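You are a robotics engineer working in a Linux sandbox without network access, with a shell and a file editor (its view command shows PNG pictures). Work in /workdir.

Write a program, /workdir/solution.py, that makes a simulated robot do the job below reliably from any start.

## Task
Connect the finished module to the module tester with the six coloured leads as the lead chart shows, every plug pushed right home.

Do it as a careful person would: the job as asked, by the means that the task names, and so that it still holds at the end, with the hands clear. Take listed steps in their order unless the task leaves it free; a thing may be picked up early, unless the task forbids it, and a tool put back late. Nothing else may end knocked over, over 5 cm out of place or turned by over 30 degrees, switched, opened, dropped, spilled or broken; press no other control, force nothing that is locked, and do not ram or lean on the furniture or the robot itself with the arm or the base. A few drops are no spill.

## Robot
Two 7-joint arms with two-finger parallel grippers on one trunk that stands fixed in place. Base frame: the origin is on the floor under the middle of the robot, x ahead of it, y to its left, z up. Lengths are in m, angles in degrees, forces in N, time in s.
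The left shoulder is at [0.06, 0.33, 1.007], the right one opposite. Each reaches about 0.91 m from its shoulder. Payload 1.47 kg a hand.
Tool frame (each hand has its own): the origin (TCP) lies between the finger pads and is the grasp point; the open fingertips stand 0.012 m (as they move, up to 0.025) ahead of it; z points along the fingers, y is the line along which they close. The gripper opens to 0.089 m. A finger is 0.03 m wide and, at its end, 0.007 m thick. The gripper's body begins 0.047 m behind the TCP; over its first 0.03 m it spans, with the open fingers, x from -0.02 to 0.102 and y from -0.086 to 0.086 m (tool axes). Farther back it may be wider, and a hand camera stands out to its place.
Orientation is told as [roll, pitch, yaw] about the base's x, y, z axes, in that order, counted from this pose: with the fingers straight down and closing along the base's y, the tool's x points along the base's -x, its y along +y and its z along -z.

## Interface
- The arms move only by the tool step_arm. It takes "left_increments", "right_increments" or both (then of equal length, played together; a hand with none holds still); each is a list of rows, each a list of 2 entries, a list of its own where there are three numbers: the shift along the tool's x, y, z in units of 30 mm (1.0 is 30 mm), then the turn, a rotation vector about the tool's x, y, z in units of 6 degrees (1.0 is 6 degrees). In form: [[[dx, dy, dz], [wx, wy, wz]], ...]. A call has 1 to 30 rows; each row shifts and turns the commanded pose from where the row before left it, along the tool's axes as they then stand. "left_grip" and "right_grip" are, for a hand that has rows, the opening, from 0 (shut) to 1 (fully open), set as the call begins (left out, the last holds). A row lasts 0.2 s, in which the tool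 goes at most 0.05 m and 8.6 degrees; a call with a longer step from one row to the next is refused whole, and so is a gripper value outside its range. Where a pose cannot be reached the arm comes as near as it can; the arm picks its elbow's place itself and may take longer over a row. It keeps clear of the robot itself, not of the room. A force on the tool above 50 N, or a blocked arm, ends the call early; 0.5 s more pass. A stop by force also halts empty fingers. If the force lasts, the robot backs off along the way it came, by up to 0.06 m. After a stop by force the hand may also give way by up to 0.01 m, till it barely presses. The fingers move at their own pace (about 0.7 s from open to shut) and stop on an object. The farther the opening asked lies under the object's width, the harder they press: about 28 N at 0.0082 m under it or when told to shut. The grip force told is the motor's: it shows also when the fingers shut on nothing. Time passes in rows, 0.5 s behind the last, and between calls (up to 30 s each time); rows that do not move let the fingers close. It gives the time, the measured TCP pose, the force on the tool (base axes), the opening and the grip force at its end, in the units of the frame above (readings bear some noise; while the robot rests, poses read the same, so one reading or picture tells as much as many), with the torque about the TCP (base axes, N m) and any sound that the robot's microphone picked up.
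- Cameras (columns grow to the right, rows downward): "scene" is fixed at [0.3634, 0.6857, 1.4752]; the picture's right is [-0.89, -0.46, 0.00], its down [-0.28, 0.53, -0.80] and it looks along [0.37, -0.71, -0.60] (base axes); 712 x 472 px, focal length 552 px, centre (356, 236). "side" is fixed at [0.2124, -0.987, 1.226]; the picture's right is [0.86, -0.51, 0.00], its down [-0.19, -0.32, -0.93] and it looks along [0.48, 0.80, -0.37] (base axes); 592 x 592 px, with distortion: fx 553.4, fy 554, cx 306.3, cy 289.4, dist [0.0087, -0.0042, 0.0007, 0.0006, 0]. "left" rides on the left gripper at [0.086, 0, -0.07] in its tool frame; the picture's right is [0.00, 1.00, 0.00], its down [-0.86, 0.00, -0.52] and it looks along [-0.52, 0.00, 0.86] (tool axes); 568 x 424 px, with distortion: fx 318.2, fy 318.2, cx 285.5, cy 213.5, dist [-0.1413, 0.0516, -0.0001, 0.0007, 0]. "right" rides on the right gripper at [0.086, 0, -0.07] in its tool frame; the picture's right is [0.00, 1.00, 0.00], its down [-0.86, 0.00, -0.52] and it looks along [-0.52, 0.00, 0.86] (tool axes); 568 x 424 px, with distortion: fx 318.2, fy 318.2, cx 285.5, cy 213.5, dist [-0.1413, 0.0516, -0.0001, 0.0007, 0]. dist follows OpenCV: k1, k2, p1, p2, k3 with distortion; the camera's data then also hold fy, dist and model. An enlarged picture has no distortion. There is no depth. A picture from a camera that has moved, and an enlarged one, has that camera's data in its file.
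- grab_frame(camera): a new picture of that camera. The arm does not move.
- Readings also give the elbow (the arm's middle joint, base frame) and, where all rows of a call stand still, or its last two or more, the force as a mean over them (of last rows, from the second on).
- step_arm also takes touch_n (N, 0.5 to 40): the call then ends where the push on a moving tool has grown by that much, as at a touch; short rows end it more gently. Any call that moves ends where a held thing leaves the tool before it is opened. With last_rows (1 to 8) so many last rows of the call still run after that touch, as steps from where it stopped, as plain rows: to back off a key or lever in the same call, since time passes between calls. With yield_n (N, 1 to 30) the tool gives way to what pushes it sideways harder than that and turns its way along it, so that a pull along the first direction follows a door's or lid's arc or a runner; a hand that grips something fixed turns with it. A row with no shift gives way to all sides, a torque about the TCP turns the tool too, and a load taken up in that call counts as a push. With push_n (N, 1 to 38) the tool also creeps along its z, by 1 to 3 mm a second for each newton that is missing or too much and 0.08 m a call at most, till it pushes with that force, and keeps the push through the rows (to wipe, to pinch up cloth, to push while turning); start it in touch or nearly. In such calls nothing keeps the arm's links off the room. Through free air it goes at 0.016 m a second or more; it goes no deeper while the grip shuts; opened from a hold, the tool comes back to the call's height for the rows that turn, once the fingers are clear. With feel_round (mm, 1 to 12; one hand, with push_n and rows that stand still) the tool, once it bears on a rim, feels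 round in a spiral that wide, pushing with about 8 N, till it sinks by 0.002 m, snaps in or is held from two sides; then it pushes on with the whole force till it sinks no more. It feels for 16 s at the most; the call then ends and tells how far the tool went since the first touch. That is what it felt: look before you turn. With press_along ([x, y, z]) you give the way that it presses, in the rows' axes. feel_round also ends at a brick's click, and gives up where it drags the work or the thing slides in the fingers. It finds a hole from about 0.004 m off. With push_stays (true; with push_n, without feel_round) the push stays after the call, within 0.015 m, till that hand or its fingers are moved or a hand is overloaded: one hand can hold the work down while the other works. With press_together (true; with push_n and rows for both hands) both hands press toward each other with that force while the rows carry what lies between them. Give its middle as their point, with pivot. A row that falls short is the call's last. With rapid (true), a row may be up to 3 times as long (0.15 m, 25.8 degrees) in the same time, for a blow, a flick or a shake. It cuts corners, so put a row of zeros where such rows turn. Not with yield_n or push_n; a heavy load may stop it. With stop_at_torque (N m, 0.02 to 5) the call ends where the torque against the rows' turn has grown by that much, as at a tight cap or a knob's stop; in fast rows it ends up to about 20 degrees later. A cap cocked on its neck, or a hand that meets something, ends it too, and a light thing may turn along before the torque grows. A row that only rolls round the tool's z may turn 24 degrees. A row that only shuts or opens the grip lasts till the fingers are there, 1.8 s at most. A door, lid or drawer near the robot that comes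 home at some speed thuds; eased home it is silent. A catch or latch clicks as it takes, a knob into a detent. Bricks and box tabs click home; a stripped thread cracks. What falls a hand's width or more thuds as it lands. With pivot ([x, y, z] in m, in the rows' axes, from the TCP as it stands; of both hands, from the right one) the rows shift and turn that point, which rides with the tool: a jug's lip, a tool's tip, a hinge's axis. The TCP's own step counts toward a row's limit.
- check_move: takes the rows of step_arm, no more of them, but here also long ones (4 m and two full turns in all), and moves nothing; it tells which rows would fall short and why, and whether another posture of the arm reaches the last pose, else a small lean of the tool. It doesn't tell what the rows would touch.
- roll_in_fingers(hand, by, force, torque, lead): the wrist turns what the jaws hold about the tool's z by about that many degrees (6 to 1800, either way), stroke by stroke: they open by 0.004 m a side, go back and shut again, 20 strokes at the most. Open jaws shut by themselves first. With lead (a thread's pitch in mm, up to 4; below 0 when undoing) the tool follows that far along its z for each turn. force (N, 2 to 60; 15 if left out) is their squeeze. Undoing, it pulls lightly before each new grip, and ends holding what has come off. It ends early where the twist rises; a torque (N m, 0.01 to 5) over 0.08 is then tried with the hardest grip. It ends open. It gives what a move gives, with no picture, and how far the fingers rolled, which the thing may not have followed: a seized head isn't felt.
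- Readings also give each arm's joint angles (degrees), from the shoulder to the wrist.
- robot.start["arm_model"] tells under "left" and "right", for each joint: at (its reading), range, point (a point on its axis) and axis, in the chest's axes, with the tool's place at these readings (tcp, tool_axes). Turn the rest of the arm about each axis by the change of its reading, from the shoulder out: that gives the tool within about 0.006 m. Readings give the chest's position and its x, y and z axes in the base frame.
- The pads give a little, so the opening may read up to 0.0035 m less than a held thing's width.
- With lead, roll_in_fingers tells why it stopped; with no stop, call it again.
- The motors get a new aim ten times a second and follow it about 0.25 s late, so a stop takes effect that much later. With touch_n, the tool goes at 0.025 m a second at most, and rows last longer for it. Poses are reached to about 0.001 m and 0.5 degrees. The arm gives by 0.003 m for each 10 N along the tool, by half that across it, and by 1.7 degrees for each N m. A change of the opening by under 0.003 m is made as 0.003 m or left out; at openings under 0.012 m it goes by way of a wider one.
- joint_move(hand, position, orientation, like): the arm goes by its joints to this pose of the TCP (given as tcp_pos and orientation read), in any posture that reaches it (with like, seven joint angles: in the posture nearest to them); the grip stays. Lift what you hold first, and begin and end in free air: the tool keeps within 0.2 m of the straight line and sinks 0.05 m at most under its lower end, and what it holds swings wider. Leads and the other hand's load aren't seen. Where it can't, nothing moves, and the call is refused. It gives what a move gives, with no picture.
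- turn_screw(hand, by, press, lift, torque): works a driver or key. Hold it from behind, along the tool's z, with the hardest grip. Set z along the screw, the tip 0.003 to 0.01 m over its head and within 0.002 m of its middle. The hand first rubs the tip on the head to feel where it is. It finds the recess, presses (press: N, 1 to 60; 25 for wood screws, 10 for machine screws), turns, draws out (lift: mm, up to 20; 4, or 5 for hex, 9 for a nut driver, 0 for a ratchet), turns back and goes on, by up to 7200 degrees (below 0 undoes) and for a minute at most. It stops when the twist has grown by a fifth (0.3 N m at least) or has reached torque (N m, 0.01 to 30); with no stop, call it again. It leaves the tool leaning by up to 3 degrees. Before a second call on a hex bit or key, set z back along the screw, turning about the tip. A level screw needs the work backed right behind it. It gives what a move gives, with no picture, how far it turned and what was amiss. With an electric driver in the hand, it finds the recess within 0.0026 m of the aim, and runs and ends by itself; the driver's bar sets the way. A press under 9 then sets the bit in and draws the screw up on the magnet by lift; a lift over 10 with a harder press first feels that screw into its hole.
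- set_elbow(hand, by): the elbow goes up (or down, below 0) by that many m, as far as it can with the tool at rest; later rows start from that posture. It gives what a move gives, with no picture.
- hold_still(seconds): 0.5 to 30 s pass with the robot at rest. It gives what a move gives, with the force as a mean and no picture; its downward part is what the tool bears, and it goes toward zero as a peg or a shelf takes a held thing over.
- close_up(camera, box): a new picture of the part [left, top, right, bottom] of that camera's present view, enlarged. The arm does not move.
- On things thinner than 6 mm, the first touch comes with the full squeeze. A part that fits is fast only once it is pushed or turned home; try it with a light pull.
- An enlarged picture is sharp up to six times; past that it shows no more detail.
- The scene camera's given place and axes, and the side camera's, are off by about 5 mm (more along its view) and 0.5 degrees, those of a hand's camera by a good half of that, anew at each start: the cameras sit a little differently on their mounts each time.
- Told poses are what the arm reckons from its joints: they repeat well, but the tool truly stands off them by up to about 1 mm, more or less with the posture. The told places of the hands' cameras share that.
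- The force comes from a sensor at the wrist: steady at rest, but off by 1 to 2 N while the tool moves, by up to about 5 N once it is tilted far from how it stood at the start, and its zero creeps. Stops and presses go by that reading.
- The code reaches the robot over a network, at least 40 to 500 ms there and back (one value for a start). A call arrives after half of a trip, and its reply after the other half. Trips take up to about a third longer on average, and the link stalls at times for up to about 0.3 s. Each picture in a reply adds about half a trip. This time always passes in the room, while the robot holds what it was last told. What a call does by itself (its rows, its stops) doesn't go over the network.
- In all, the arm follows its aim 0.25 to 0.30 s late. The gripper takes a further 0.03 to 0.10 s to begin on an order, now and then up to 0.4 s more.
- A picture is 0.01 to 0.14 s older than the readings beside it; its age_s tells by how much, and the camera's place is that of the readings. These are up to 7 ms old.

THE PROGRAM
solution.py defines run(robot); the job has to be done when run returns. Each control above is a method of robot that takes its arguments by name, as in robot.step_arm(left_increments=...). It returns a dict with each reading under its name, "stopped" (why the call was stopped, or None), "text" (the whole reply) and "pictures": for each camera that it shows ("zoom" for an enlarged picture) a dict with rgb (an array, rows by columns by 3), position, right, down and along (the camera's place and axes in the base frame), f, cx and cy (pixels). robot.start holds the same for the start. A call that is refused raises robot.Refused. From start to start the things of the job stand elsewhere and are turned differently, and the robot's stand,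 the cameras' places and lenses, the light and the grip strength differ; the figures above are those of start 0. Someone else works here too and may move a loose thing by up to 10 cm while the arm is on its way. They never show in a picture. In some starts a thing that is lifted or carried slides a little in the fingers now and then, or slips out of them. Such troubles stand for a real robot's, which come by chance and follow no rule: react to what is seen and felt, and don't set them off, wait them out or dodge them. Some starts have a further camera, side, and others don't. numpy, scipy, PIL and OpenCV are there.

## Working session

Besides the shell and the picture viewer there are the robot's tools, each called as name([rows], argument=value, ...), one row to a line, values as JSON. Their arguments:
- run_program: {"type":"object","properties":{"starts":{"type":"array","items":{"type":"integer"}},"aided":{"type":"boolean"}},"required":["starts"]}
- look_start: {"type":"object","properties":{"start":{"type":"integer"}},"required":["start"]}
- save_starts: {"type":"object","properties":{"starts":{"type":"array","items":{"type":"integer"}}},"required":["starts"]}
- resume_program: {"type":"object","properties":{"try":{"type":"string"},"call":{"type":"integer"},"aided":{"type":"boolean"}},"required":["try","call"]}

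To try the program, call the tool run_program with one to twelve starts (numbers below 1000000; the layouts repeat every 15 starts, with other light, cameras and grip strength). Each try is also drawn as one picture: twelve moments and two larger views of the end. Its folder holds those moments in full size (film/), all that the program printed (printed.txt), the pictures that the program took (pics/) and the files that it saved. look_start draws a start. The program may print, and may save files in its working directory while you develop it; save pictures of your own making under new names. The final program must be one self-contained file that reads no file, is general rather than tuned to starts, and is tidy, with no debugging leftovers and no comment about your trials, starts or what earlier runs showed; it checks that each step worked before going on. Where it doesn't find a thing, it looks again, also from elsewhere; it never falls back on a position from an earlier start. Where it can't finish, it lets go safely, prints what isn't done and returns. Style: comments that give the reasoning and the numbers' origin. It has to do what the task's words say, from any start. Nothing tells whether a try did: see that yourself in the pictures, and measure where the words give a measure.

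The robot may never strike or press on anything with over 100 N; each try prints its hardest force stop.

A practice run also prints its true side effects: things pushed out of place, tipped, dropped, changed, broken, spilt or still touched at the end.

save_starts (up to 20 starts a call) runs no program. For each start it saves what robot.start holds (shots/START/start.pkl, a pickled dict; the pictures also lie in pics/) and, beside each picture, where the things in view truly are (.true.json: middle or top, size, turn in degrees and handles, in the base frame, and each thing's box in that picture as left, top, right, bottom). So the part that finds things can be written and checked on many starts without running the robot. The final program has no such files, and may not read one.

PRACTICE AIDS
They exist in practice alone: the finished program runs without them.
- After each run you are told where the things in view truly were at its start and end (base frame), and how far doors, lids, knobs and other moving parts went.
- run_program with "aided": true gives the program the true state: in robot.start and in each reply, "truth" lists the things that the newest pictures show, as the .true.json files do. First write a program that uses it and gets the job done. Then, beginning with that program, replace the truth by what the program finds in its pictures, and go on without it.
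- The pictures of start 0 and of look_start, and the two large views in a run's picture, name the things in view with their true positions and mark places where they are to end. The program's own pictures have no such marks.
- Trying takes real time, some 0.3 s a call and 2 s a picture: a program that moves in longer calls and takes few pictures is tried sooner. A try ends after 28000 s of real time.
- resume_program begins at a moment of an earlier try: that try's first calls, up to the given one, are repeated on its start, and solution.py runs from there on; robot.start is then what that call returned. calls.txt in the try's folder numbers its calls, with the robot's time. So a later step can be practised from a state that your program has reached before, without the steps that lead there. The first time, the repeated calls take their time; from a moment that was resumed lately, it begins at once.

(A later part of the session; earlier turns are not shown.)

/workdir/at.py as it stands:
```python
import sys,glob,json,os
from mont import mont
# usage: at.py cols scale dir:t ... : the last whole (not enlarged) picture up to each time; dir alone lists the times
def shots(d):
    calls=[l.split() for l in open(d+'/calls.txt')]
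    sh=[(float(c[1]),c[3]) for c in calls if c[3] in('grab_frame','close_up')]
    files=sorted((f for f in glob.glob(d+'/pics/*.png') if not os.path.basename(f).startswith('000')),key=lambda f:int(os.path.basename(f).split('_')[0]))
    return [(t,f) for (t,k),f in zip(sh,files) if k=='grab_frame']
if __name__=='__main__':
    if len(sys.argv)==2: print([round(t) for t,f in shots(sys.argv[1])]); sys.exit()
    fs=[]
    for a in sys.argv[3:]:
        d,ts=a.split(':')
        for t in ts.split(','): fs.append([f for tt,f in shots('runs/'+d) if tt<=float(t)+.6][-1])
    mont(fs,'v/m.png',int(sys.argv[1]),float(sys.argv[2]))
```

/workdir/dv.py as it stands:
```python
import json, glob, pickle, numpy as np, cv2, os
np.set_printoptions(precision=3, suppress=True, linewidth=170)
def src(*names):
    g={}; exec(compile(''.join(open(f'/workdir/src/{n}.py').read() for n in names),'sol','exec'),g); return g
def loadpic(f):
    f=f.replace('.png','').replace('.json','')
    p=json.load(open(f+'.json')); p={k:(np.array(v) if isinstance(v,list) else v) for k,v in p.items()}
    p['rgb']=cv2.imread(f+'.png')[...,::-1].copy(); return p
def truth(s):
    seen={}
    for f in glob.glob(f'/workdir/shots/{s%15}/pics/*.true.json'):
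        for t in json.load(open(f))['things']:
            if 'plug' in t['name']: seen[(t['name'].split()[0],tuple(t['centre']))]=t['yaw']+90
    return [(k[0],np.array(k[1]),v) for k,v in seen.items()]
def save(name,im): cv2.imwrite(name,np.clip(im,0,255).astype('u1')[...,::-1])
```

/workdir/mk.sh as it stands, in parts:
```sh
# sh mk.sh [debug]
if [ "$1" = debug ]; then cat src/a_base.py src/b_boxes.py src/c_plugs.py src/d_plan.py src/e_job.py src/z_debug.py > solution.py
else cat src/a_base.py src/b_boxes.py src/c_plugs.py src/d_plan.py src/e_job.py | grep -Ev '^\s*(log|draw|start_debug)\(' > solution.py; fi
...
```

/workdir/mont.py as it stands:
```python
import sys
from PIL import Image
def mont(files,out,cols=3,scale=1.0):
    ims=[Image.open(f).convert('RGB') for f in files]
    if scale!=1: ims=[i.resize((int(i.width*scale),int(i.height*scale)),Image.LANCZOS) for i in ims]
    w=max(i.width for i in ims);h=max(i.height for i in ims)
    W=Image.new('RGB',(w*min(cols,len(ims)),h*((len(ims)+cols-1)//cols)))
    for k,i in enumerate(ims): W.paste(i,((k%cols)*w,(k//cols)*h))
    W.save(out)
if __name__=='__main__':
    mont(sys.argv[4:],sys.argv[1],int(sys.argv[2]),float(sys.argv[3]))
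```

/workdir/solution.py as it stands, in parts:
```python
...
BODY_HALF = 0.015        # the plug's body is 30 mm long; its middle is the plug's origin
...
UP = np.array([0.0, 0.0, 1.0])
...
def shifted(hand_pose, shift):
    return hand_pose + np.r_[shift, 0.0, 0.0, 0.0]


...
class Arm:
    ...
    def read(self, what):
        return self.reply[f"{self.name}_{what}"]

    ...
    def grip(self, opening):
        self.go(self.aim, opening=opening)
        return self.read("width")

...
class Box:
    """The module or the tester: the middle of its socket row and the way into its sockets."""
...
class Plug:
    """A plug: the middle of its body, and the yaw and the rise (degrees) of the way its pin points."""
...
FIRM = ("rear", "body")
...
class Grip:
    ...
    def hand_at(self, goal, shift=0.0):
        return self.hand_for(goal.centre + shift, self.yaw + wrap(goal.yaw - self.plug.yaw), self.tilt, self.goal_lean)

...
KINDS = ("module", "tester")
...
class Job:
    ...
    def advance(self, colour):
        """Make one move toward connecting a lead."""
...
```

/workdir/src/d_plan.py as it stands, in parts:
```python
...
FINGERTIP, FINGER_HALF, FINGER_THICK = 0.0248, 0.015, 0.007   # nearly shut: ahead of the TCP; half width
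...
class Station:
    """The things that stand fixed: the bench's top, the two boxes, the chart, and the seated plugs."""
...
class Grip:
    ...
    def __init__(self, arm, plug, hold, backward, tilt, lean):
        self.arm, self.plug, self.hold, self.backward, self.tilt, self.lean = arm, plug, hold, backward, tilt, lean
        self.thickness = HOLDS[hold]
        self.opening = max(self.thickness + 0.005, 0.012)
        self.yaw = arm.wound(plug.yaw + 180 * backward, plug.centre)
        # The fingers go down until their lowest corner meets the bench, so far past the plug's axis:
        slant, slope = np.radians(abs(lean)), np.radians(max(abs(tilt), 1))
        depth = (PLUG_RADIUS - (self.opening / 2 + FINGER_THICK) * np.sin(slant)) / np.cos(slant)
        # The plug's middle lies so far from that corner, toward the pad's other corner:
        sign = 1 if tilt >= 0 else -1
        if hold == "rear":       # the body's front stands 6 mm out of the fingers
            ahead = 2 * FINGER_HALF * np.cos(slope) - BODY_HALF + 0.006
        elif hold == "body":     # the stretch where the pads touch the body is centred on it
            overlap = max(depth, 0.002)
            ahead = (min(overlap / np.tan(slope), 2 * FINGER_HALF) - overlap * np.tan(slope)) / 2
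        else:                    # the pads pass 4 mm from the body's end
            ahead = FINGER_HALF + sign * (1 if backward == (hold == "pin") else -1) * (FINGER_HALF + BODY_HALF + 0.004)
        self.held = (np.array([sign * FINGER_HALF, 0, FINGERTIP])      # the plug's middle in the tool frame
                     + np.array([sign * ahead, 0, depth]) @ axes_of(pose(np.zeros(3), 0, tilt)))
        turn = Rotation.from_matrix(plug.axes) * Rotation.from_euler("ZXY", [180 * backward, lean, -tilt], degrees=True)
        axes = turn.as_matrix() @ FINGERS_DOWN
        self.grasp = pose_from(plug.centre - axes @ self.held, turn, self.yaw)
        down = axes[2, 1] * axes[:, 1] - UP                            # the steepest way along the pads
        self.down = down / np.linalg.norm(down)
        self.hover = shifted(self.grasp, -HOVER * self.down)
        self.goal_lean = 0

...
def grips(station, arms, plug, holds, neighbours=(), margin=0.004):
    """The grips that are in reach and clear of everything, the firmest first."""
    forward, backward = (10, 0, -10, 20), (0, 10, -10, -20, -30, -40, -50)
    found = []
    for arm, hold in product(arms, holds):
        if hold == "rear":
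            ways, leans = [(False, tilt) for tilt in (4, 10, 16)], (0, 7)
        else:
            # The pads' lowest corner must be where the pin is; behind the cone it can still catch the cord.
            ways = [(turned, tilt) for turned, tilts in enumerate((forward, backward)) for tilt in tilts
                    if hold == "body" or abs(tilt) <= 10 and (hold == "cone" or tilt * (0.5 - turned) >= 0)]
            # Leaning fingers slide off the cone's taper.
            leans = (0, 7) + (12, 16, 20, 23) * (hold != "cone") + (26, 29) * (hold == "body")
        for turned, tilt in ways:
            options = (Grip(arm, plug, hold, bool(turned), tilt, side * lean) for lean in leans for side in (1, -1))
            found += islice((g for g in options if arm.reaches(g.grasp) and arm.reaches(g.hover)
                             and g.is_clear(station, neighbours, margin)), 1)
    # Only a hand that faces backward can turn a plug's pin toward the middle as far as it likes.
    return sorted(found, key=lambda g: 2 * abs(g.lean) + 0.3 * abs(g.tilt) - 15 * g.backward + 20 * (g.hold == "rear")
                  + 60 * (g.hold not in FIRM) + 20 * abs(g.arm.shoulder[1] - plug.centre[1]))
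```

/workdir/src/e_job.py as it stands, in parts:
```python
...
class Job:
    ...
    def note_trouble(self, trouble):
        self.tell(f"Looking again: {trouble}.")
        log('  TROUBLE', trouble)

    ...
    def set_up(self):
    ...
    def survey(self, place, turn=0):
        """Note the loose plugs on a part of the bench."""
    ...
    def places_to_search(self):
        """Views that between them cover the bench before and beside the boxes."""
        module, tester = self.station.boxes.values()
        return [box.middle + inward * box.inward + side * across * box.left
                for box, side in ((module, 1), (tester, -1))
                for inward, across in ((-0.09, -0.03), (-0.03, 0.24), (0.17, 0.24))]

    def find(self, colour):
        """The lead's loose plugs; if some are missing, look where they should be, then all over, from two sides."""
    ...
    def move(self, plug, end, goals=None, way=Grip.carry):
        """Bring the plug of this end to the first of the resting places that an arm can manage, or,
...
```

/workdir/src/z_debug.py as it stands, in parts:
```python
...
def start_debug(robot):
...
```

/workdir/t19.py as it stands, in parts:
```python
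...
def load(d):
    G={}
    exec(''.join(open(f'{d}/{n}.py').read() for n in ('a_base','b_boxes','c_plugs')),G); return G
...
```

```bash
cd /workdir && sed -n 1126,1440p solution.py
```

```text
    def look_down(self, place, turn=0):
        """Look down on a part of the bench, and note the cords there. Gives the view and its map."""
        # The arm on that side does it, but near the middle one that is already out will do.
        arm = min(self.arms, key=lambda arm: abs(place[1] - arm.shoulder[1]) + 0.25 * arm.parked)
        yaw = bearing(place - arm.shoulder) + turn * arm.side
        x, y, _ = place - 0.08 * heading(yaw)
        self.go_to(arm, arm.drawn_in(pose([x, y, self.station.top + 0.24], yaw, 8)), WIDE_OPEN)
        view = arm.look()
        self.cords = self.bench_map(arm, view, place, 0.2, 0.025)      # near the boxes they hang about so high
        return view, self.bench_map(arm, view, place, 0.2)

    def survey(self, place, turn=0):
        """Note the loose plugs on a part of the bench."""
        view, bench = self.look_down(place, turn)
        for colour in filter(self.open_ends, CHART):
            seen = [p for p in self.loose[colour] if not bench.shows(p, 0.01)]       # at the rim it might be missed
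            for score, rough in bench.plugs(colour):
                plug, quality = fit_plug([view], rough, (0.006, 0.004, 0.0005, 12, 2))
                plug.trust = score + quality / 2 - 0.4 * any(plug.is_near(p, 0.015) for p in self.doubted)
                if plug.trust > 1.1 and bench.shows(plug) and self.station.clearance(plug.centre) > 0.004:
                    seen = [p for p in seen if not plug.is_near(p, 0.014)] + [plug]
            self.loose[colour] = sorted(seen, key=lambda p: -p.trust - 0.3 * p.fresh)[:len(self.open_ends(colour))]
        return bench

    def places_to_search(self):
        """Views that between them cover the bench before and beside the boxes."""
        module, tester = self.station.boxes.values()
        return [box.middle + inward * box.inward + side * across * box.left
                for box, side in ((module, 1), (tester, -1))
                for inward, across in ((-0.09, -0.03), (-0.03, 0.24), (0.17, 0.24))]

    def find(self, colour):
        """The lead's loose plugs; if some are missing, look where they should be, then all over, from two sides."""
        near = self.last_seen.get(colour, self.station.gap)
        places = [near] + sorted(self.places_to_search(), key=lambda place: np.linalg.norm(place - near))
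        for turn, place in product((0, 50), places):
            if len(self.loose[colour]) >= len(self.open_ends(colour)):
                break
            self.survey(place, turn)
        return self.loose[colour]

    def look_closely(self, grip):
        """From two sides, which shows how high it lies and how it is tilted: the plug as it lies now, or None."""
        arm, expected = grip.arm, grip.plug
        side = grip.side_view(self.station)
        views = []
        if side is not None and arm.can_follow([*self.route(arm, side), grip.hover]):
            self.go_to(arm, side, LOOK_OPENING)
            views.append(arm.look_at(expected.centre, 0.06))
            arm.must_go(grip.hover, settle=2)
        else:
            self.go_to(arm, grip.hover, LOOK_OPENING)
        views.append(arm.look_at(expected.centre, 0.06))
        heights = expected.centre[2] - self.station.top + 0.012 * np.arange(4)
        plug, quality = place_plug(views, expected, (self.bench_map(arm, views[-1], expected.centre, 0.06, height)
                                                     for height in heights))
        return plug if quality > 0.5 and filling(views[-1], plug) > 0.35 else None

    def check_hold(self, grip):
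        """Measure how the plug now sits in the fingers, and correct the grip by it."""
        arm = grip.arm
        centre = arm.aim[:3] + axes_of(arm.aim) @ grip.held
        expected = Plug(grip.plug.colour, centre, arm.aim[3], arm.aim[4] - grip.tilt)
        view = arm.look_at(expected.centre, 0.04)
        plug, quality = place_held_plug(view, expected)
        slid = (plug.centre - expected.centre) @ expected.axes
        if quality < 0.6 or abs(slid[0]) > 0.004 or abs(plug.rise - expected.rise) > 10:
            raise Trouble(f"the {plug.colour} plug sits badly in the fingers")
        grip.note(plug)

    def check_socket(self, arm, colour, kind):
        """Find the socket's hole between the fingers, and give the plug's home as this posture of the arm has it."""
        box, home = self.station.boxes[kind], self.station.home(colour, kind)
        socket = home.centre + BODY_HALF * home.along
        view = arm.look_at(socket, 0.04)
        rays = find_rings(view, socket, box.left, 0.018, 0.016, 0.0003, reach=0.006, least=0.75) - view.at
        offsets = view.at + rays * (socket[2] - view.at[2]) / rays[:, 2:] - socket
        if len(offsets) != 1:
            return home
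        if np.linalg.norm(offsets[0]) > 0.004:               # more than the arm errs: the box has slid
            self.station.boxes[kind] = Box(kind, box.middle + offsets[0], box.yaw)
            return self.station.home(colour, kind)
        return home.moved(np.array([0, offsets[0] @ box.left, 0, 0, 0]))

    def gap_at(self, arm, home):
        """How far a plug stands out from home; None if it is not in its socket.

        The hand is turned aside, so that its camera looks down nearly along the box's front.
        """
        target = arm.drawn_in(pose(home.centre + 0.12 * UP, home.yaw + 60 * arm.side, 0))
        if np.linalg.norm((target - arm.aim)[:3]) < 0.1 and arm.aim[2] > target[2] - 0.01:
            arm.must_go(target, opening=LOOK_OPENING, settle=2)
        else:
            self.go_to(arm, target, LOOK_OPENING)
        view = arm.look_at(home.centre, 0.05)
        plug = slide_plug(view, home, np.arange(-0.016, 0.004, 0.0004), np.linspace(-0.003, 0.003, 13))
        plug, quality = fit_plug([view], plug, (0.001, 0.001, 0.0005, 1.5, 1.5), rough=False)
        gap = (home.centre - plug.centre) @ home.along
        return gap if quality > 0.45 and filling(view, plug) > 0.55 else None

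    # ------------------------------------------------------------ handling

    def neighbours(self, plug):
        return [other for other in chain(*self.loose.values()) if other is not plug]

    def take(self, grip):
        """From the hover: go down until the fingertips are past the plug's axis or meet the bench, and grip."""
        arm = grip.arm
        arm.must_go(grip.hover, opening=grip.opening)
        near = shifted(grip.grasp, -0.004 * grip.down)
        # A cord that hangs in the way gives at a few newtons more.
        if arm.go(near, step=0.005, touch_n=3) or ((near - arm.aim)[:3] @ grip.down > 0.003
                                                    and arm.go(near, step=0.003, touch_n=3)):
            arm.go(shifted(grip.grasp, 0.001 * grip.down), step=0.001, touch_n=2)
        short = (grip.grasp - arm.aim)[:3] @ grip.down
        arm.go(shifted(arm.aim, -0.0005 * grip.down))
        # The pads give a little; a cord caught with the plug would add 4 mm. Beside the cone the cord itself will do.
        least = grip.thickness - 0.003 if grip.hold in FIRM else 0.002
        if short < 0.0065 and least < arm.grip(0.0) < grip.thickness + 0.0015:
            grip.note(grip.plug)
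            return
        arm.grip(grip.opening + 0.003)
        arm.go(grip.hover)
        if short > 0.0065:
            raise Covered(f"the fingers do not get down to the {grip.plug.colour} plug")
        raise Trouble(f"the {grip.plug.colour} plug was not gripped cleanly")

    def pick_up(self, grip, goal, way):
        """Go over the plug, look again, and take it. Gives the grip as it was made."""
        arm, colour = grip.arm, grip.plug.colour
        plug = self.look_closely(grip)
        self.loose[colour].remove(grip.plug)
        # From afar it was taken to lie on the bench, so one that hangs higher seemed farther off.
        if plug is None or plug.apart(grip.plug) > 0.025 + abs(plug.centre[2] - grip.plug.centre[2]):
            # If one plug has moved, the other may have too.
            self.loose[colour] = []
            self.doubted += [grip.plug] * (plug is None)
            raise Trouble(f"the {colour} plug is not where it was seen")
        self.loose[colour].append(plug)
        options = grips(self.station, [arm], plug, [grip.hold], self.neighbours(plug), margin=0.002)
        for other in sorted(options, key=lambda other: abs(other.tilt - grip.tilt) + 2 * abs(other.lean)):
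            alike = other.backward == grip.backward and abs(other.yaw - grip.yaw) < 45
            path = alike and way(other, self.station, goal)
            if (path and self.station.room([arm.aim, other.hover], hand_hull(LOOK_OPENING)) > 0.002
                    and arm.can_follow([other.hover, other.grasp, *path])):
                self.take(other)
                self.loose[colour].remove(plug)
                other.path = path
                if self.station.is_in_socket(plug):          # it comes out at 9 to 15 N
                    arm.go(path[0], step=0.002, touch_n=PUSHES[-1])
                    arm.strained = True
                return other
        raise Trouble(f"the {colour} plug needs another grip")

    def carry(self, grip, *path, **options):
        arm = grip.arm
        arrived = arm.go(*path, touch_n=SNAG, **options)
        if arm.read("width") < 0.0015 or "left the tool" in (arm.reply["stopped"] or ""):
            raise Trouble(f"the {grip.plug.colour} plug slipped out of the fingers")
        if not arrived:
            raise Caught(f"the {grip.plug.colour} plug did not get there")

    def lay_down(self, grip, down):
        """Lower the hand to this pose or until the plug bears on something, let go and draw the hand up."""
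        arm = grip.arm
        if not arm.go(shifted(down, -0.012 * grip.down), touch_n=SNAG / 2):
            # It bears on another plug, which it would hide: go a body's length back.
            down = shifted(down, -0.035 * heading(down[3] + 180 * grip.backward))
            arm.go(shifted(arm.aim, 0.01 * UP), shifted(down, 0.03 * UP), shifted(down, -0.012 * grip.down),
                   touch_n=SNAG / 2)
        if not arm.reply["stopped"]:
            arm.go(shifted(down, 0.001 * grip.down), step=0.002, touch_n=2)
        arm.grip(grip.opening + 0.004)
        arm.go(shifted(arm.aim, -HOVER * grip.down))

    def put_back(self, grip):
        """After a mishap: take the plug back the way it came, which also frees a cord that has caught."""
        arm, colour = grip.arm, grip.plug.colour
        if arm.read("width") > 0.0015:
            legs = [np.linalg.norm([a - arm.aim[:3], b - arm.aim[:3], a - b], axis=1) @ (1, 1, -1)
                    for a, b in zip(np.array(grip.path)[:, :3], np.array(grip.path)[1:, :3])]
            passed = int(np.argmin(legs))
            if passed == 0 or arm.go(*grip.path[passed:0:-1], touch_n=SNAG):
                down = grip.path[0]
            else:
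                down = arm.aim
            held = down[:3] + axes_of(down) @ grip.held
            self.lay_down(grip, shifted(down, grip.down * (self.station.top + PLUG_RADIUS - held[2]) / grip.down[2]))
        self.loose[colour] = []
        self.last_seen[colour] = arm.aim[:3]
        self.come_clear(arm)

    def come_clear(self, arm):
        """A cord that has caught may still hang on the hand, and would drag a box along. So rise slowly
        until any cord would be taut; if one holds, give it slack, shake it off and rise again."""
        x, y, _, yaw, *_ = arm.aim
        for turn, tilt, opening in ((60, 0, WIDE_OPEN), (-25, 30, 0.0), (90, -25, WIDE_OPEN), (0, 0, LOOK_OPENING)):
            if (arm.go(arm.drawn_in(pose([x, y, self.station.top + 0.3], *arm.aim[3:])), touch_n=SNAG)
                    or not arm.reply["stopped"]):
                return
            slack = pose([x, y, max(arm.aim[2] - 0.06, self.station.top + 0.14)], yaw + turn * arm.side, tilt)
            if self.station.room([arm.aim, slack], hand_hull(WIDE_OPEN)) > 0.003:
                arm.go(slack, opening=opening, touch_n=2 * SNAG)

    def press(self, arm, home, force, rows, aside=(0, 0, 0), **options):
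        """Push along the socket's axis. Tells whether the plug was heard to snap home."""
        arm.send([shifted(arm.aim, aside)] * rows, push_n=force,
                 press_along=(home.along @ axes_of(arm.aim)).tolist(), **options)
        return "heard: snap" in arm.reply["text"]

    def push_home(self, grip, home):
        """With the pin in its hole: push until the plug snaps home, ease off, let go and draw the fingers up.

        The arm is stiffest along its length, so a push also loads the pin from the side, which
        would jam it. Each stage therefore gives way to the side load that is to be expected.
        """
        arm, given = grip.arm, np.zeros(3)
        for force in PUSHES:
            load = np.array(arm.read("ft_force"))
            push = -load @ home.along
            aside = (load + push * home.along) * force / max(push, PUSHES[0]) / SIDE_STIFFNESS
            given += aside
            if arm.read("width") < PLUG_RADIUS or self.press(arm, home, force, 10, aside):
                break
        if arm.read("width") > PLUG_RADIUS:
            self.press(arm, home, PUSHES[0], 5)      # a late snap leaves the last bit to do
            self.press(arm, home, 1, 8, -given)      # the arm has given by some mm, and would spring forward
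        arm.grip(grip.opening + 0.002)
        back = shifted(arm.aim, -0.002 * home.along)
        arm.must_go(back, shifted(back, 0.03 * UP), step=0.015)
        arm.go(arm.drawn_in(pose([*arm.aim[:2], home.centre[2] + 0.12], arm.aim[3], 5)))

    def plug_in(self, grip, kind):
        arm, colour = grip.arm, grip.plug.colour
        pin, tilt = PIN_TIP - BODY_HALF, grip.tilt
        self.carry(grip, *grip.path[:-2], settle=2)
        self.check_hold(grip)
        home = self.station.home(colour, kind)
        self.carry(grip, grip.hand_at(home, -(pin + 0.02) * home.along), settle=2)
        home = self.check_socket(arm, colour, kind)
        self.carry(grip, grip.hand_at(home, -(pin + 0.003) * home.along), step=0.004, settle=2)
        self.press(arm, home, FEEL, 3, feel_round=4)
        short = (grip.hand_at(home) - arm.aim)[:3] @ home.along
        if short > 0.0105:                   # a pin that bears on the front is 16 mm short
            arm.go(shifted(arm.aim, -0.03 * home.along), step=0.003, touch_n=2 * SNAG)
            raise Trouble(f"the {colour} plug did not go into the {kind}")
        self.station.seated.add((colour, kind))
        # Held askew by a degree or two, the pin binds. Let go of, the plug lines up with its socket.
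        grip = Grip(arm, home.moved(np.array([-short, 0, 0, 0, 0])), "rear", False, tilt, grip.goal_lean)
        arm.grip(grip.opening)
        arm.go(grip.grasp, touch_n=3)
        arm.grip(0.0)
        self.push_home(grip, home)

    def make_sure(self, arm, colour, kind):
        """Look at a plug in its socket, and push it again as long as it stands out."""
        end = colour, kind
        self.done.pop(end, None)
        for tries_left in (2, 1, 0):
            gap = self.gap_at(arm, self.station.home(*end))
            if (gap is None or not -0.0025 < gap < OUT) and tries_left and self.check_box(kind):
                gap = self.gap_at(arm, self.station.home(*end))
            home = self.station.home(*end)
            self.station.seated.discard(end)
            self.last_seen[colour] = home.centre - 0.06 * home.along
            if gap is None:
                raise Trouble(f"the {colour} plug is not in the {kind}")
            plug = home.moved(np.array([-gap, 0, 0, 0, 0]))
            options = grips(self.station, [arm], plug, ["rear"], margin=0.002)
            if gap >= OUT and not (options and tries_left):
                self.loose[colour].append(plug)              # so it will be taken out and put in anew
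                raise Trouble(f"the {colour} plug does not go right home in the {kind}")
            self.station.seated.add(end)
            if gap < OUT:
                self.done[end] = gap
                return
            self.tell(f"The {colour} plug stands {1000 * gap:.1f} mm out of the {kind}: pushing it again.")
            with suppress(Trouble):                          # the next look will tell
                self.go_to(arm, options[0].hover, options[0].opening)
                self.take(options[0])
                self.push_home(options[0], home)

    def move(self, plug, end, goals=None, way=Grip.carry):
        """Bring the plug of this end to the first of the resting places that an arm can manage, or,
        if none are given, into its socket. Tells whether there was a way."""
        colour, kind = plug.colour, None if goals else end
        self.last_seen[colour] = plug.centre
        if not plug.fresh:                   # look for it again before anything is planned
            self.loose[colour].remove(plug)
            self.find(colour)
            return True
        holds = ["rear"] if kind else ["body", "rear", "cone", "pin"]
        found = grips(self.station, self.arms, plug, holds, self.neighbours(plug))
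        if kind:                             # an arm pushes best on its own side
            found.sort(key=lambda g: abs(g.arm.shoulder[1] - self.station.home(colour, kind).centre[1]))
        found = sorted((g for g in found if self.failures[end, bool(kind), g.hold, g.backward] < 2),
                       key=lambda g: self.failures[end, bool(kind), g.hold, g.backward])
        if not found:
            return False
        # A firm grip is worth more than the very best place.
        goals = goals or iter([self.station.home(colour, end)])
        best = sorted(product(islice(goals, 4), found), key=lambda pair: pair[1].hold not in FIRM)
        pairs = chain(best, ((goal, grip) for goal in goals for grip in found))
        ways = ((grip, goal, path) for goal, grip in pairs if (path := way(grip, self.station, goal)))
        for grip, goal, path in islice(ways, 12):
            arm = grip.arm
            self.give_room(arm)
            if arm.can_follow([*self.route(arm, grip.hover), grip.grasp, *path]):
                break
        else:
            return False
        self.tell(f"The {arm.name} hand takes the {colour} plug for the {end} by its {grip.hold}, to "
                  + ("plug it in." if kind else f"lay it at {goal.centre[:2].round(3)}."))
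        self.failures[end, bool(kind), grip.hold, grip.backward] += 1        # until it has worked
        try:
```

```bash
cd /workdir && sed -n 1440,1751p solution.py
```

```text
        try:
            grip = self.pick_up(grip, goal, way)
        except Covered:                      # the firm holds overlap, so what covers one will cover the other
            alike = FIRM if grip.hold in FIRM else [grip.hold]
            self.failures.update(product([end], (True, False), alike, (True, False)))
            raise
        # Cords are springy and brush each other, so any plug may shift from here on.
        for other in chain(*self.loose.values()):
            other.fresh = False
        for other in self.loose[colour]:
            pull = other.centre - goal.centre
            if np.linalg.norm(pull) > TRAIL + 0.1:           # it will be dragged along
                other.centre, other.trust = goal.centre + pull * (TRAIL + 0.1) / np.linalg.norm(pull), 1.2
        try:
            if kind:
                self.plug_in(grip, kind)
            else:
                self.carry(grip, *grip.path[:-1])
                grip.down = -UP
                self.lay_down(grip, grip.path[-1])
                goal.fresh = False
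                self.loose[colour].append(goal)
                self.last_seen[colour] = goal.centre
                self.laid.append(goal)
        except Trouble:
            if (colour, kind) not in self.station.seated:
                self.put_back(grip)
            raise
        if kind:
            self.make_sure(arm, colour, kind)
            self.laid.clear()
        self.failures.clear()
        self.park(arm)
        return True

    # ------------------------------------------------------------ what to do next

    def open_ends(self, colour):
        return [kind for kind in KINDS if (colour, kind) not in self.station.seated]

    def ends(self, colour):
        """Which loose plug goes to which box: the left one to the module, so that the cord gets no loop."""
        plugs, kinds = list(self.find(colour)), self.open_ends(colour)
        if len(plugs) < len(kinds):
            raise Stuck(f"a plug of the {colour} lead was not found")
        if len(plugs) == 2:
            a, b = plugs
            side_by_side = a.is_near(b, 0.1) and a.along @ b.along > 0.7
            plugs.sort(key=lambda p: -p.centre @ (a.axes[:, 1] if side_by_side else heading(90)))
        return dict(zip(kinds, plugs))

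    def free_places(self, plug, partner, cost, look_near=None):
        """Resting places, the best first: with room from the other cords, and at a y that costs little.

        The cost is told as the room (m) that it is worth. Up to 30 mm count; nearer to the boxes than
        70 mm, a plug that swings round gets hard to take.
        """
        if look_near is not None:
            self.look_down(np.array([self.station.lane, look_near, self.station.top]))
        room, given = self.cords.room_for(plug.colour), []

        def worth(place):
            # A cord right under the tail would tip the plug; the farther back it crosses, the less it does.
            stretches = (-0.021, BODY_HALF, 0), (-0.04, -0.021, 0.004), (-0.06, -0.04, 0.014)
            free = min(self.cords.least_along(room, place, first, last) + more for first, last, more in stretches)
            hemmed = max(0.07 - self.station.clearance(place.centre), 0)
            return min(free, 0.03) - 0.15 * hemmed - cost(place.centre[1])

        places = [place for place in self.station.resting_places(plug.colour, partner) if cost(place.centre[1]) < np.inf
                  and not any(place.is_near(other, 0.045) for other in self.neighbours(plug))]
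        for place in sorted(places, key=worth, reverse=True):
            if not any(place.is_near(other, 0.009) for other in given):
                given.append(place)
                yield place

    def is_handy(self, place, home):
        """Whether a plug that lay there could be taken and put into its socket."""
        return any(grip.carry(self.station, home) for grip in grips(self.station, self.arms, place, ["rear"]))

    def clear_the_way(self, colour, later):
        """Move later leads' plugs out from where this lead's cord will lie. Tells whether it moved one."""
        left, right = (self.station.home(colour, kind).centre for kind in KINDS)
        for other in later:
            centres = [plug.centre for plug in self.loose[other]]
            in_the_way = any(right[1] - 0.045 < y < left[1] + 0.045 and x < left[0] for x, y, _ in centres)
            if len(self.open_ends(colour)) < 2 or not in_the_way:
                continue
            ends, homes = self.ends(other), {kind: self.station.home(other, kind) for kind in KINDS}
            side = np.sign(np.mean([p.centre[1] for p in ends.values()]) - (left[1] + right[1]) / 2)
            edge = left[1] + 0.07 if side > 0 else right[1] - 0.07
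            # The end that belongs on that side goes first: into its socket, or at least before it.
            for kind, plug in sorted(ends.items(), key=lambda end: side * KINDS.index(end[0])):
                if side * (homes[kind].centre[1] - edge) > 0 and self.move(plug, kind):
                    return True
                wanted = side * max(side * homes[kind].centre[1] - 0.04, side * edge + 0.015)
                places = self.free_places(plug, ends.get(OTHER[kind], homes[OTHER[kind]]).centre, look_near=wanted,
                                          cost=lambda y: 0.3 * abs(y - wanted) if side * (y - edge) > 0 else np.inf)
                if side * (wanted - plug.centre[1]) > 0.04 and self.move(plug, kind, places):
                    return True
        return False

    def hand_over(self, kind, ends, homes):
        """The lead lies off to one side: bring this end to the middle, where both arms reach.

        It has to lie well inside the other end's socket. The other plug trails after it, and must
        not be drawn under the plugs that are seated on that side.
        """
        side = 1 if kind == "tester" else -1
        plug, partner = ends[kind], ends[OTHER[kind]].centre
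        seated = [self.station.home(*end) for end in self.station.seated] or [homes[kind]]
        outermost = max(side * home.centre[1] for home in seated)

        def cost(y):
            if side * (homes[OTHER[kind]].centre[1] - y) < 0.03:
                return np.inf
            return 0.05 * abs(y) + 0.2 * max(outermost + 0.06 - TRAIL - side * y, 0)

        places = self.free_places(plug, partner, cost, self.station.gap[1] + 0.04 * side)
        handy = (place for place in islice(places, 30) if self.is_handy(place, homes[kind]))
        return self.move(plug, kind, handy) or self.move(plug, kind, self.free_places(plug, partner, cost))

    def lay_handy(self, kind, ends, homes):
        """Lay a plug where it can be taken for its socket: on its own side of the other end, in the cord's reach."""
        side = 1 if kind == "module" else -1
        plug, home, partner = ends[kind], homes[kind], ends.get(OTHER[kind], homes[OTHER[kind]]).centre
        middle = (plug.centre[1] + home.centre[1]) / 2

        def cost(y):
            return 0.05 * abs(y - middle) if 0.03 < side * (y - partner[1]) < SLACK - 0.07 else np.inf

        # From where it was laid before, its cord has drawn it away, and would again.
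        tried = [place for place in self.laid if place.colour == plug.colour]
        places = (place for place in self.free_places(plug, partner, cost, middle)
                  if not place.is_near(plug, 0.01) and not any(place.is_near(other, 0.03) for other in tried))
        return len(tried) < 4 and self.move(plug, kind, (place for place in places if self.is_handy(place, home)))

    def hoist(self, plug, end):
        """Lift a lead by this plug until it hangs free, which draws it out from among the others, and
        lay it beside the boxes. Tells whether there was a way."""
        places = self.station.side_places(plug.colour, np.sign(plug.centre[1] - self.station.gap[1]))
        self.look_down(np.mean([place.centre for place in places], axis=0) - (0.07, 0, 0))
        room = self.cords.room_for(plug.colour)

        def worth(place):
            """The room along the lead as it will lie; it counts most near the plugs."""
            return sum(min(self.cords.least_along(room, place, -back, 0.04 - back), 0.06 - 0.2 * back)
                       for back in (0, 0, 0.04, 0.08, 0.12, 0.16, 0.2))

        self.tell(f"Lifting the {plug.colour} lead clear of the others.")
        plug.fresh = True                    # the close look will tell
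        moved = self.move(plug, end, iter(sorted(places, key=worth, reverse=True)), Grip.hoist)
        if moved:
            self.loose[plug.colour] = []
        return moved

    def start_over(self, colour):
        """When a plug is caught, or out of reach or sight: hoist the lead by the other, from its socket if need be."""
        self.failures.clear()
        self.laid.clear()
        caught = self.last_seen.get(colour, self.station.gap)
        for arm, kind in zip(self.arms, KINDS):
            if (colour, kind) in self.station.seated:
                self.station.seated.remove((colour, kind))
                self.done.pop((colour, kind), None)
                self.loose[colour] = [self.station.home(colour, kind)]
                with suppress(Trouble):
                    if self.hoist(self.loose[colour][0], kind):
                        return
                self.loose[colour] = []
                self.make_sure(arm, colour, kind)
        for plug in sorted(self.loose[colour] or self.find(colour), key=lambda p: -np.linalg.norm(p.centre - caught)):
            if self.hoist(plug, self.open_ends(colour)[0]):
                return

    def advance(self, colour):
        """Make one move toward connecting a lead."""
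        ends, homes = self.ends(colour), {kind: self.station.home(colour, kind) for kind in KINDS}

        def span(kind):
            """How far the other loose plug would lie from this end's socket, on its own side."""
            if OTHER[kind] not in ends:
                return 0.1
            side = 1 if kind == "tester" else -1
            away = ends[OTHER[kind]].centre - homes[kind].centre
            return np.linalg.norm(away) if side * away[1] > 0.015 else np.inf

        # First an end that does not drag the other about; then the one nearer the robot, else the
        # other's cord would be laid across it.
        ready = sorted((kind for kind in ends if span(kind) < SLACK),
                       key=lambda kind: (span(kind) > TRAIL + 0.03, ends[kind].centre[0]))
        for kind in ready:
            if self.move(ends[kind], kind) or self.lay_handy(kind, ends, homes):
                return
        if not ready:
            for kind in sorted(ends, key=lambda kind: -abs(ends[kind].centre[1] - homes[kind].centre[1])):
                if self.hand_over(kind, ends, homes):
                    return
        # A plug that cannot be taken where it lies may come free when the other end is drawn to its socket.
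        if not any(self.move(ends[kind], kind) for kind in ends if kind not in ready):
            raise Stuck(f"no plug of the {colour} lead can be taken")

    def connect(self, colour, later):
        """Work on one lead until both its plugs are in, or nothing helps: later leads would bury it."""
        self.failures.clear()
        setbacks, new_starts = Counter(), 0      # by the number of ends still open
        for step in range(60):
            still_open = len(self.open_ends(colour))
            if not still_open or self.clock() > PATIENCE:
                return
            try:
                if any(arm.strained for arm in self.arms):
                    for arm, kind in zip(self.arms, KINDS):
                        arm.strained = False
                        self.check_box(kind)
                if step >= 12 or not self.clear_the_way(colour, later):
                    self.advance(colour)
            except Trouble as trouble:
                self.note_trouble(trouble)
                setbacks[still_open] += trouble.weight
                if setbacks[still_open] >= 8 and self.open_ends(colour):
                    if new_starts == 2:
                        return
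                    setbacks, new_starts = Counter(), new_starts + 1
                    with suppress(Trouble):
                        self.start_over(colour)
                if isinstance(trouble, Stuck) or not setbacks:
                    self.failures.clear()
                    self.loose[colour] = []

    def untangle(self, benches):
        """A lead beside a box may be woven into one before it, and would be drawn along with it; once
        hoisted, it merely lies on top. Tells whether there was such a lead."""
        woven = []
        for front in sorted(set(CHART) - set(TINTS)):
            if len(self.find(front)) == 2:
                areas = {c: max(bench.crosses(c, self.loose[front]) for bench in benches) for c in TINTS}
                woven += [max(areas, key=areas.get)] * (max(areas.values()) > 40)      # 10 mm of cord
        for colour in woven:
            for _ in range(3):
                try:
                    plugs = sorted(self.find(colour), key=lambda plug: -self.station.clearance(plug.centre))
                    any(self.hoist(plug, kind) for plug, kind in zip(plugs, KINDS))
                    break
                except Trouble as trouble:
                    self.note_trouble(trouble)
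        return bool(woven)

    def order(self, benches):
        """The leads before the boxes first, from the middle outward; of two that cross, the upper one first."""
        overlaps = Counter({pair: sum(bench.lies_over(*pair) for bench in benches) for pair in permutations(TINTS, 2)})
        waiting = sorted(CHART, key=lambda colour: np.mean(
            [abs(p.centre[1] - self.station.gap[1]) for p in self.loose[colour]] or [1.0]))
        # The lead with the shortest span ends up inside the other cords' arcs, so it must precede them.
        spans = {c: np.linalg.norm(np.subtract(*[self.station.home(c, kind).centre for kind in KINDS])) for c in CHART}
        order = [min(spans, key=spans.get)]
        waiting.remove(order[0])
        order.append(waiting.pop(0))
        # The clearest place to hand a plug over lies before the module's innermost free socket, so
        # that socket's lead comes last. The tester's side goes first, while its front is still empty.
        last = min(waiting, key=lambda colour: self.station.home(colour, "module").centre[1])
        waiting.sort(key=lambda c: (c == last, any(p.centre[1] > self.station.gap[1] for p in self.loose[c])))
        while waiting:
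            free = [c for c in waiting if all(overlaps[o, c] <= overlaps[c, o] + 3 for o in waiting)]
            order.append((free or waiting)[0])
            waiting.remove(order[-1])
        return order

    def inspect(self):
        """Go along the sockets once more: later work may have pulled at a cord."""
        for arm, kind in zip(self.arms, KINDS):
            with suppress(Trouble):
                self.check_box(kind)
            for colour in sorted(CHART, key=lambda colour: self.station.home(colour, kind).centre[1]):
                try:
                    self.make_sure(arm, colour, kind)
                except Trouble as trouble:
                    self.note_trouble(trouble)

    def work(self):
        try:
            self.set_up()
        except Trouble as trouble:
            self.note_trouble(trouble)
            self.set_up()
        benches = [self.survey(place) for place in self.places_to_search()]
        if self.untangle(benches):
            benches = [self.survey(place) for place in self.places_to_search()]
        order = self.order(benches)
        for _ in range(3):
            for place, colour in enumerate(order):
                self.connect(colour, order[place + 1:])
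            self.inspect()
            if len(self.done) == 2 * len(CHART) or self.clock() > PATIENCE:
                return


def run(robot):
    job = Job(robot)
    try:
        job.work()
    except Trouble as trouble:
        job.tell(f"Giving up: {trouble}.")
    for arm in job.arms:
        with suppress(Trouble):
            if job.station:
                job.park(arm)
    missing = [f"{colour} in {CHART[colour][KINDS.index(kind)]}" for colour, kind in product(CHART, KINDS)
               if (colour, kind) not in job.done]
    if missing:
        job.tell(f"Not done: {', '.join(missing)}.")
    else:
        job.tell(f"All twelve plugs were seen right home; the widest gap is {1000 * max(job.done.values()):.1f} mm.")
```

```bash
cd /workdir && python at.py 3 0.8 runs/027_start30:1688,1784,1795,1806,2107,2110 && ls runs/027_start30/film | head -20
```

```text
Traceback (most recent call last):
  File "/workdir/at.py", line 14, in <module>
    for t in ts.split(','): fs.append([f for tt,f in shots('runs/'+d) if tt<=float(t)+.6][-1])
                                                     ~~~~~^^^^^^^^^^^
  File "/workdir/at.py", line 5, in shots
    calls=[l.split() for l in open(d+'/calls.txt')]
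                              ~~~~^^^^^^^^^^^^^^^^
FileNotFoundError: [Errno 2] No such file or directory: 'runs/runs/027_start30/calls.txt'
```

```bash
cd /workdir && cat at.py; python at.py 3 0.8 027_start30:1688,1784,1795,1806,2107,2110; ls runs/027_start30/film; cat t17.py | head -60; cat t19.py | head -60
```

```text
import sys,glob,json,os
from mont import mont
# usage: at.py cols scale dir:t ... : the last whole (not enlarged) picture up to each time; dir alone lists the times
def shots(d):
    calls=[l.split() for l in open(d+'/calls.txt')]
    sh=[(float(c[1]),c[3]) for c in calls if c[3] in('grab_frame','close_up')]
    files=sorted((f for f in glob.glob(d+'/pics/*.png') if not os.path.basename(f).startswith('000')),key=lambda f:int(os.path.basename(f).split('_')[0]))
    return [(t,f) for (t,k),f in zip(sh,files) if k=='grab_frame']
if __name__=='__main__':
    if len(sys.argv)==2: print([round(t) for t,f in shots(sys.argv[1])]); sys.exit()
    fs=[]
    for a in sys.argv[3:]:
        d,ts=a.split(':')
        for t in ts.split(','): fs.append([f for tt,f in shots('runs/'+d) if tt<=float(t)+.6][-1])
    mont(fs,'v/m.png',int(sys.argv[1]),float(sys.argv[2]))
00_0s.png
01_57s.png
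02_112s.png
03_256s.png
04_405s.png
05_630s.png
06_918s.png
07_1140s.png
08_1420s.png
09_1854s.png
10_2286s.png
11_2800s.png
# offline: crossing areas and hoist plans per layout
from dv import *
import solution as S, t16
globals().update({k:getattr(S,k) for k in dir(S) if not k.startswith('__')})
for k in ('BenchMap','View','Station','Box'): setattr(t16,k,getattr(S,k))
class R: start=pickle.load(open('shots/0/start.pkl','rb'))
L=pickle.load(open('layouts.pkl','rb'))
class Stop(Exception): pass
for s in range(15):
    d=[x for x in (f'runs/007_start{s}',f'runs/006_start{s}') if os.path.exists(x+'/cal.pkl')][0]
    offs=pickle.load(open(d+'/cal.pkl','rb'))[1]
    st,ms=t16.maps_for(d,s,[f for h in ('left','right') for f in sorted(glob.glob(f'{d}/pics/*{h}.png'))[-3:]],offs)
    job=Job(R); job.station=st; job.loose={k:[Plug(k,*p) for p in ps] for k,ps in L[s][1].items()}
    out=[]
    for f in ('black','white'):
        if len(job.loose[f])<2: out.append(f+' ?'); continue
        ar={c:max(m.crosses(c,job.loose[f]) for _,_,m in ms) for c in TINTS}; out.append(f'{f} {({k:v for k,v in ar.items() if v})}')
    for c,side in (('yellow',1),('green',-1)):
        job.cords=max((m for sd,v,m in ms if sd==side),key=lambda m:m.seen[60:330,100:300].sum())
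        job.look_down=lambda *a:None; job.give_room=lambda *a:None; job.tell=lambda *a:None
        for a in job.arms: a.can_follow=lambda p:True
        def pick(g,goal,way): out.append(f"{c} {(g.plug.centre-st.gap)[:2].round(2)} {g.arm.name[0]}{g.hold}{'B' if g.backward else 'F'}{g.tilt}/{g.lean}->{(goal.centre-st.gap)[:2].round(2)} x={goal.centre[0]:.2f}"); raise Stop
        job.pick_up=pick; job.failures.clear()
        try:
            plugs = sorted(job.loose[c], key=lambda plug: -st.clearance(plug.centre))
            any(job.hoist(plug, kind) for plug, kind in zip(plugs, KINDS)); out.append(c+' NONE')
        except Stop: pass
    print(s,' | '.join(out))
from dv import *
import sys,time,glob
from multiprocessing import Pool
def load(d):
    G={}
    exec(''.join(open(f'{d}/{n}.py').read() for n in ('a_base','b_boxes','c_plugs')),G); return G
N,O=load('src'),load('old/src025')
def mk(G,f):
    vs,e,more,_=pickle.load(open(f,'rb'))
    views=[]
    for v in vs:
        w=G['View'].__new__(G['View']); w.__dict__.update(v); w.rgb=v['rgb'].astype('f4'); views.append(w)
    P=lambda d:G['Plug'](d['colour'],d['centre'],d['yaw'],d['rise'])
    return views,P(e),[P(m) for m in more]
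def one(f):
    cv2.setNumThreads(1)
    a=mk(O,f); po,qo=O['place_plug'](*a)
    t=time.time(); a=mk(N,f); pn,qn=N['place_plug'](a[0],a[1],(N['BenchMap'](a[0][-1],np.zeros(a[0][-1].rgb.shape[:2],bool),a[1].centre+[0,0,h],.06) for h in (0,.012,.024,.036))); t=time.time()-t
    d=np.linalg.norm(po.centre-pn.centre)*1000
    if d>1.0 or abs(po.rise-pn.rise)>5 or qn<0.7:
        return f"{f[5:]} n{len(a[0])} old q{qo:.2f} z{(po.centre[2]-.74)*1000:.0f} r{po.rise:.0f} | new q{qn:.2f} z{(pn.centre[2]-.74)*1000:.0f} r{pn.rise:.0f} d{d:.1f} moved {np.linalg.norm(pn.centre-a[1].centre)*1000:.0f} t{t:.1f}"
if __name__=='__main__':
    fs=sorted(glob.glob('runs/025_start*/d*_hover_*.pkl'))
    fs=[f for f in fs if not ('start38' in f and 75<int(f.split('/d')[1][:3])<155)]
    print(len(fs))
    with Pool(2) as p:
        for r in p.imap(one,fs):
            if r: print(r,flush=True)
```

View /workdir/v/m.png

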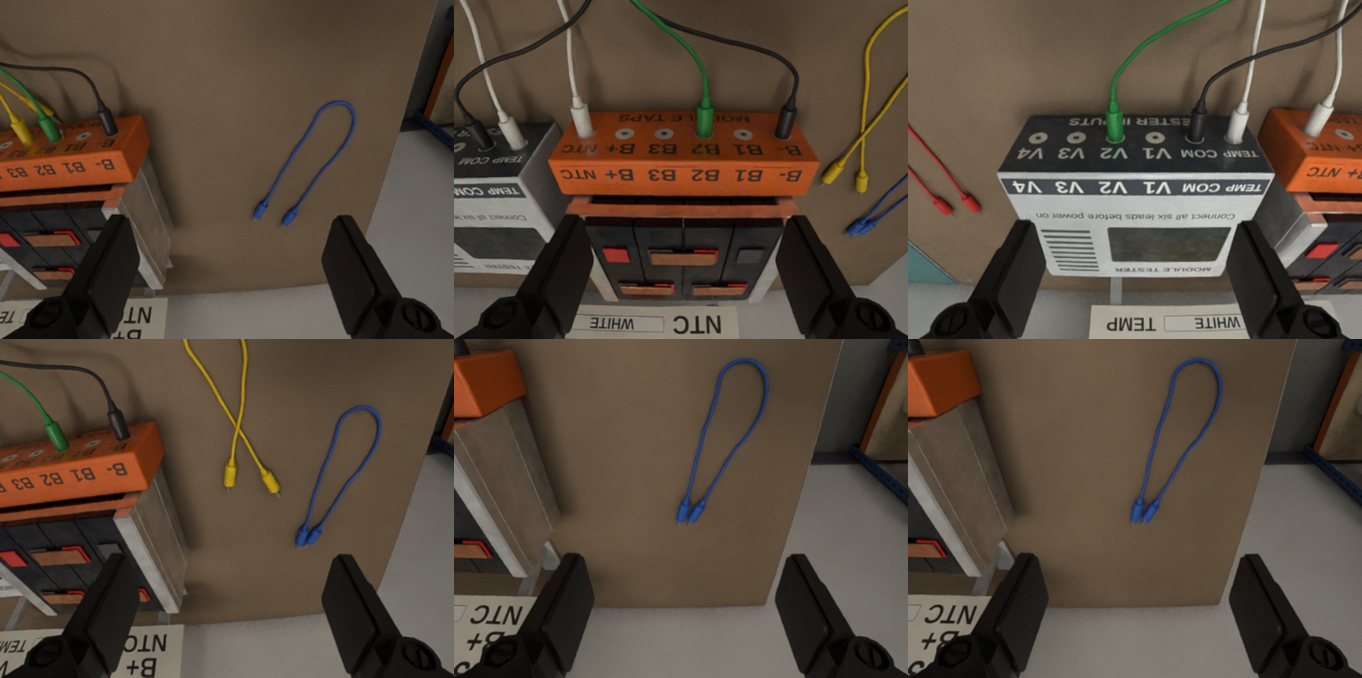

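```bash
cd /workdir && python - <<'E'
p='src/d_plan.py'; s=open(p).read()
old='''            ahead = FINGER_HALF + sign * (1 if backward == (hold == "pin") else -1) * (FINGER_HALF + BODY_HALF + 0.004)
'''
new='''            half = FINGER_HALF * np.cos(slope)
            ahead = half + sign * (1 if backward == (hold == "pin") else -1) * (half + BODY_HALF + 0.004)
'''
assert old in s; s=s.replace(old,new)
old='''            # The pads' lowest corner must be where the pin is; behind the cone it can still catch the cord.
            ways = [(turned, tilt) for turned, tilts in enumerate((forward, backward)) for tilt in tilts
                    if hold == "body" or abs(tilt) <= 10 and (hold == "cone" or tilt * (0.5 - turned) >= 0)]
'''
new='''            # The pads' lowest corner must be where the pin is; behind the cone it can still catch the cord.
            # That is a loose hold when the hand tilts far, so it serves only for reach, beside the boxes.
            any_tilt = hold == "body" or hold == "cone" and plug.centre[0] > station.lane + 0.15
            ways = [(turned, tilt) for turned, tilts in enumerate((forward, backward)) for tilt in tilts
                    if any_tilt or abs(tilt) <= 10 and (hold == "cone" or tilt * (0.5 - turned) >= 0)]
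'''
assert old in s; s=s.replace(old,new)
open(p,'w').write(s)
E
cat mk.sh; sh mk.sh; cat > t20.py <<'E'
import pickle, numpy as np, solution as S
from solution import *
class R: start=pickle.load(open('shots/0/start.pkl','rb'))
class Stop(Exception): pass
job=Job(R)
st=job.station=Station(Box('module',[0.686,0.002,0.785],-2),Box('tester',[0.691,-0.265,0.785],0))
for c in ('white','black','green','yellow'):
    for k in KINDS: st.seated.add((c,k))
class C:
    def room_for(s,c): return None
    def least_along(s,*a): return 0.05
job.cords=C(); job.look_down=lambda *a:None; job.give_room=lambda *a:None; job.tell=print
for a in job.arms: a.can_follow=lambda p:True
def pick(g,goal,way): print(g.arm.name,g.hold,g.backward,g.tilt,g.lean,g.plug.centre,goal.centre); raise Stop
job.pick_up=pick
for dx,dy,y1,y2,sep in ((0,0,-28,-15,.019),(0.02,0,-28,-15,.016),(-.05,0,0,0,.016),(-.1,0.1,20,10,.016),(0.04,0,0,0,.016),(0.04,0,0,0,.056),(0.06,0,0,0,.056),(0.08,0,0,0,.056)):
    job.loose['blue']=[Plug('blue',[0.915+dx,0.311+dy,0.7475],y1),Plug('blue',[0.913+dx,0.311-sep+dy,0.7475],y2)]
    job.failures.clear()
    try: job.advance('blue')
    except Stop: pass
    except Trouble as t: print(dx,dy,sep,t)
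E
time python t20.py
```

```text
# sh mk.sh [debug]
if [ "$1" = debug ]; then cat src/a_base.py src/b_boxes.py src/c_plugs.py src/d_plan.py src/e_job.py src/z_debug.py > solution.py
else cat src/a_base.py src/b_boxes.py src/c_plugs.py src/d_plan.py src/e_job.py | grep -Ev '^\s*(log|draw|start_debug)\(' > solution.py; fi
python -m pyflakes solution.py 2>/dev/null; python -c "import solution"
The left hand takes the blue plug for the tester by its cone, to lay it at [ 0.599 -0.047].
left cone True -30 0 [0.913  0.292  0.7475] [ 0.59901073 -0.04747106  0.7475    ]
The left hand takes the blue plug for the tester by its cone, to lay it at [ 0.599 -0.047].
left cone True -40 -7 [0.933  0.295  0.7475] [ 0.59901073 -0.04747106  0.7475    ]
The left hand takes the blue plug for the tester by its cone, to lay it at [ 0.599 -0.047].
left cone True -20 0 [0.863  0.295  0.7475] [ 0.59901073 -0.04747106  0.7475    ]
The left hand takes the blue plug for the tester by its cone, to lay it at [ 0.599 -0.047].
left cone True -10 0 [0.813  0.395  0.7475] [ 0.59901073 -0.04747106  0.7475    ]
The left hand takes the blue plug for the tester by its cone, to lay it at [ 0.599 -0.047].
left cone True -50 0 [0.953  0.295  0.7475] [ 0.59901073 -0.04747106  0.7475    ]
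The left hand takes the blue plug for the tester by its cone, to lay it at [ 0.599 -0.047].
left cone True -50 0 [0.953  0.255  0.7475] [ 0.59901073 -0.04747106  0.7475    ]
0.06 0 0.056 no plug of the blue lead can be taken
0.08 0 0.056 no plug of the blue lead can be taken
real	0m3.404s
user	0m3.481s
sys	0m0.112s
```

```bash
cd /workdir && cp solution.py cand.py && sh mk.sh debug && cat >> solution.py <<'E'


def run(robot):
    start_debug(robot)
    job = Job(robot)
    job.set_up()
    places = job.places_to_search()
    for place in (places[2], places[5]):
        job.survey(place)
    colour = max(("blue", "red"), key=lambda c: min([p.centre[0] for p in job.loose[c]] or [0]))
    a, b = sorted(job.find(colour), key=lambda p: p.centre[0])
    side = np.sign((a.centre - b.centre) @ b.axes[:, 1])
    goal = Plug(colour, b.centre + side * 0.017 * b.axes[:, 1], b.yaw - side * 8)
    def hop(grip, station, goal):
        return [grip.grasp, shifted(grip.grasp, 0.025 * UP), grip.hand_at(goal, 0.025 * UP), grip.hand_at(goal)]
    try:
        print("hop", job.move(a, "tester", iter([goal]), hop))
    except Trouble as t:
        print("hop trouble", t)
    job.loose[colour] = []
    print([(p.centre.round(3), round(p.yaw)) for p in job.find(colour)])
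    job.laid.clear()
    for k in KINDS:
        for h in FIRM:
            for bw in (True, False):
                job.failures[k, False, h, bw] = 2
    for _ in range(4):
        try:
            job.advance(colour)
        except Trouble as t:
            job.note_trouble(t)
        if job.laid:
            break
    job.loose[colour] = []
    print([(p.centre.round(3), round(p.yaw)) for p in job.find(colour)])
    raise RuntimeError("end of test")
E
grep -n "def start_debug" -A8 src/z_debug.py; grep -n "start_debug" src/e_job.py; python -c "import solution"
```

```text
7:def start_debug(robot):
8-    class Spy:
9-        def __init__(s, f): s.f = f
10-        def __call__(s, **k):
11-            r = s.f(**k)
12-            if r.get('truth') is not None and r.get('pictures'): _truth[0] = r['truth']
13-            if 'heard:' in r['text'] and 'push_n' not in k: log('  NOTE heard', re.search(r'heard: (.*)', r['text']).group(1), r['clock'])
14-            return r
15-    for n in ('grab_frame', 'close_up', 'step_arm'):
758:    start_debug(robot)
```

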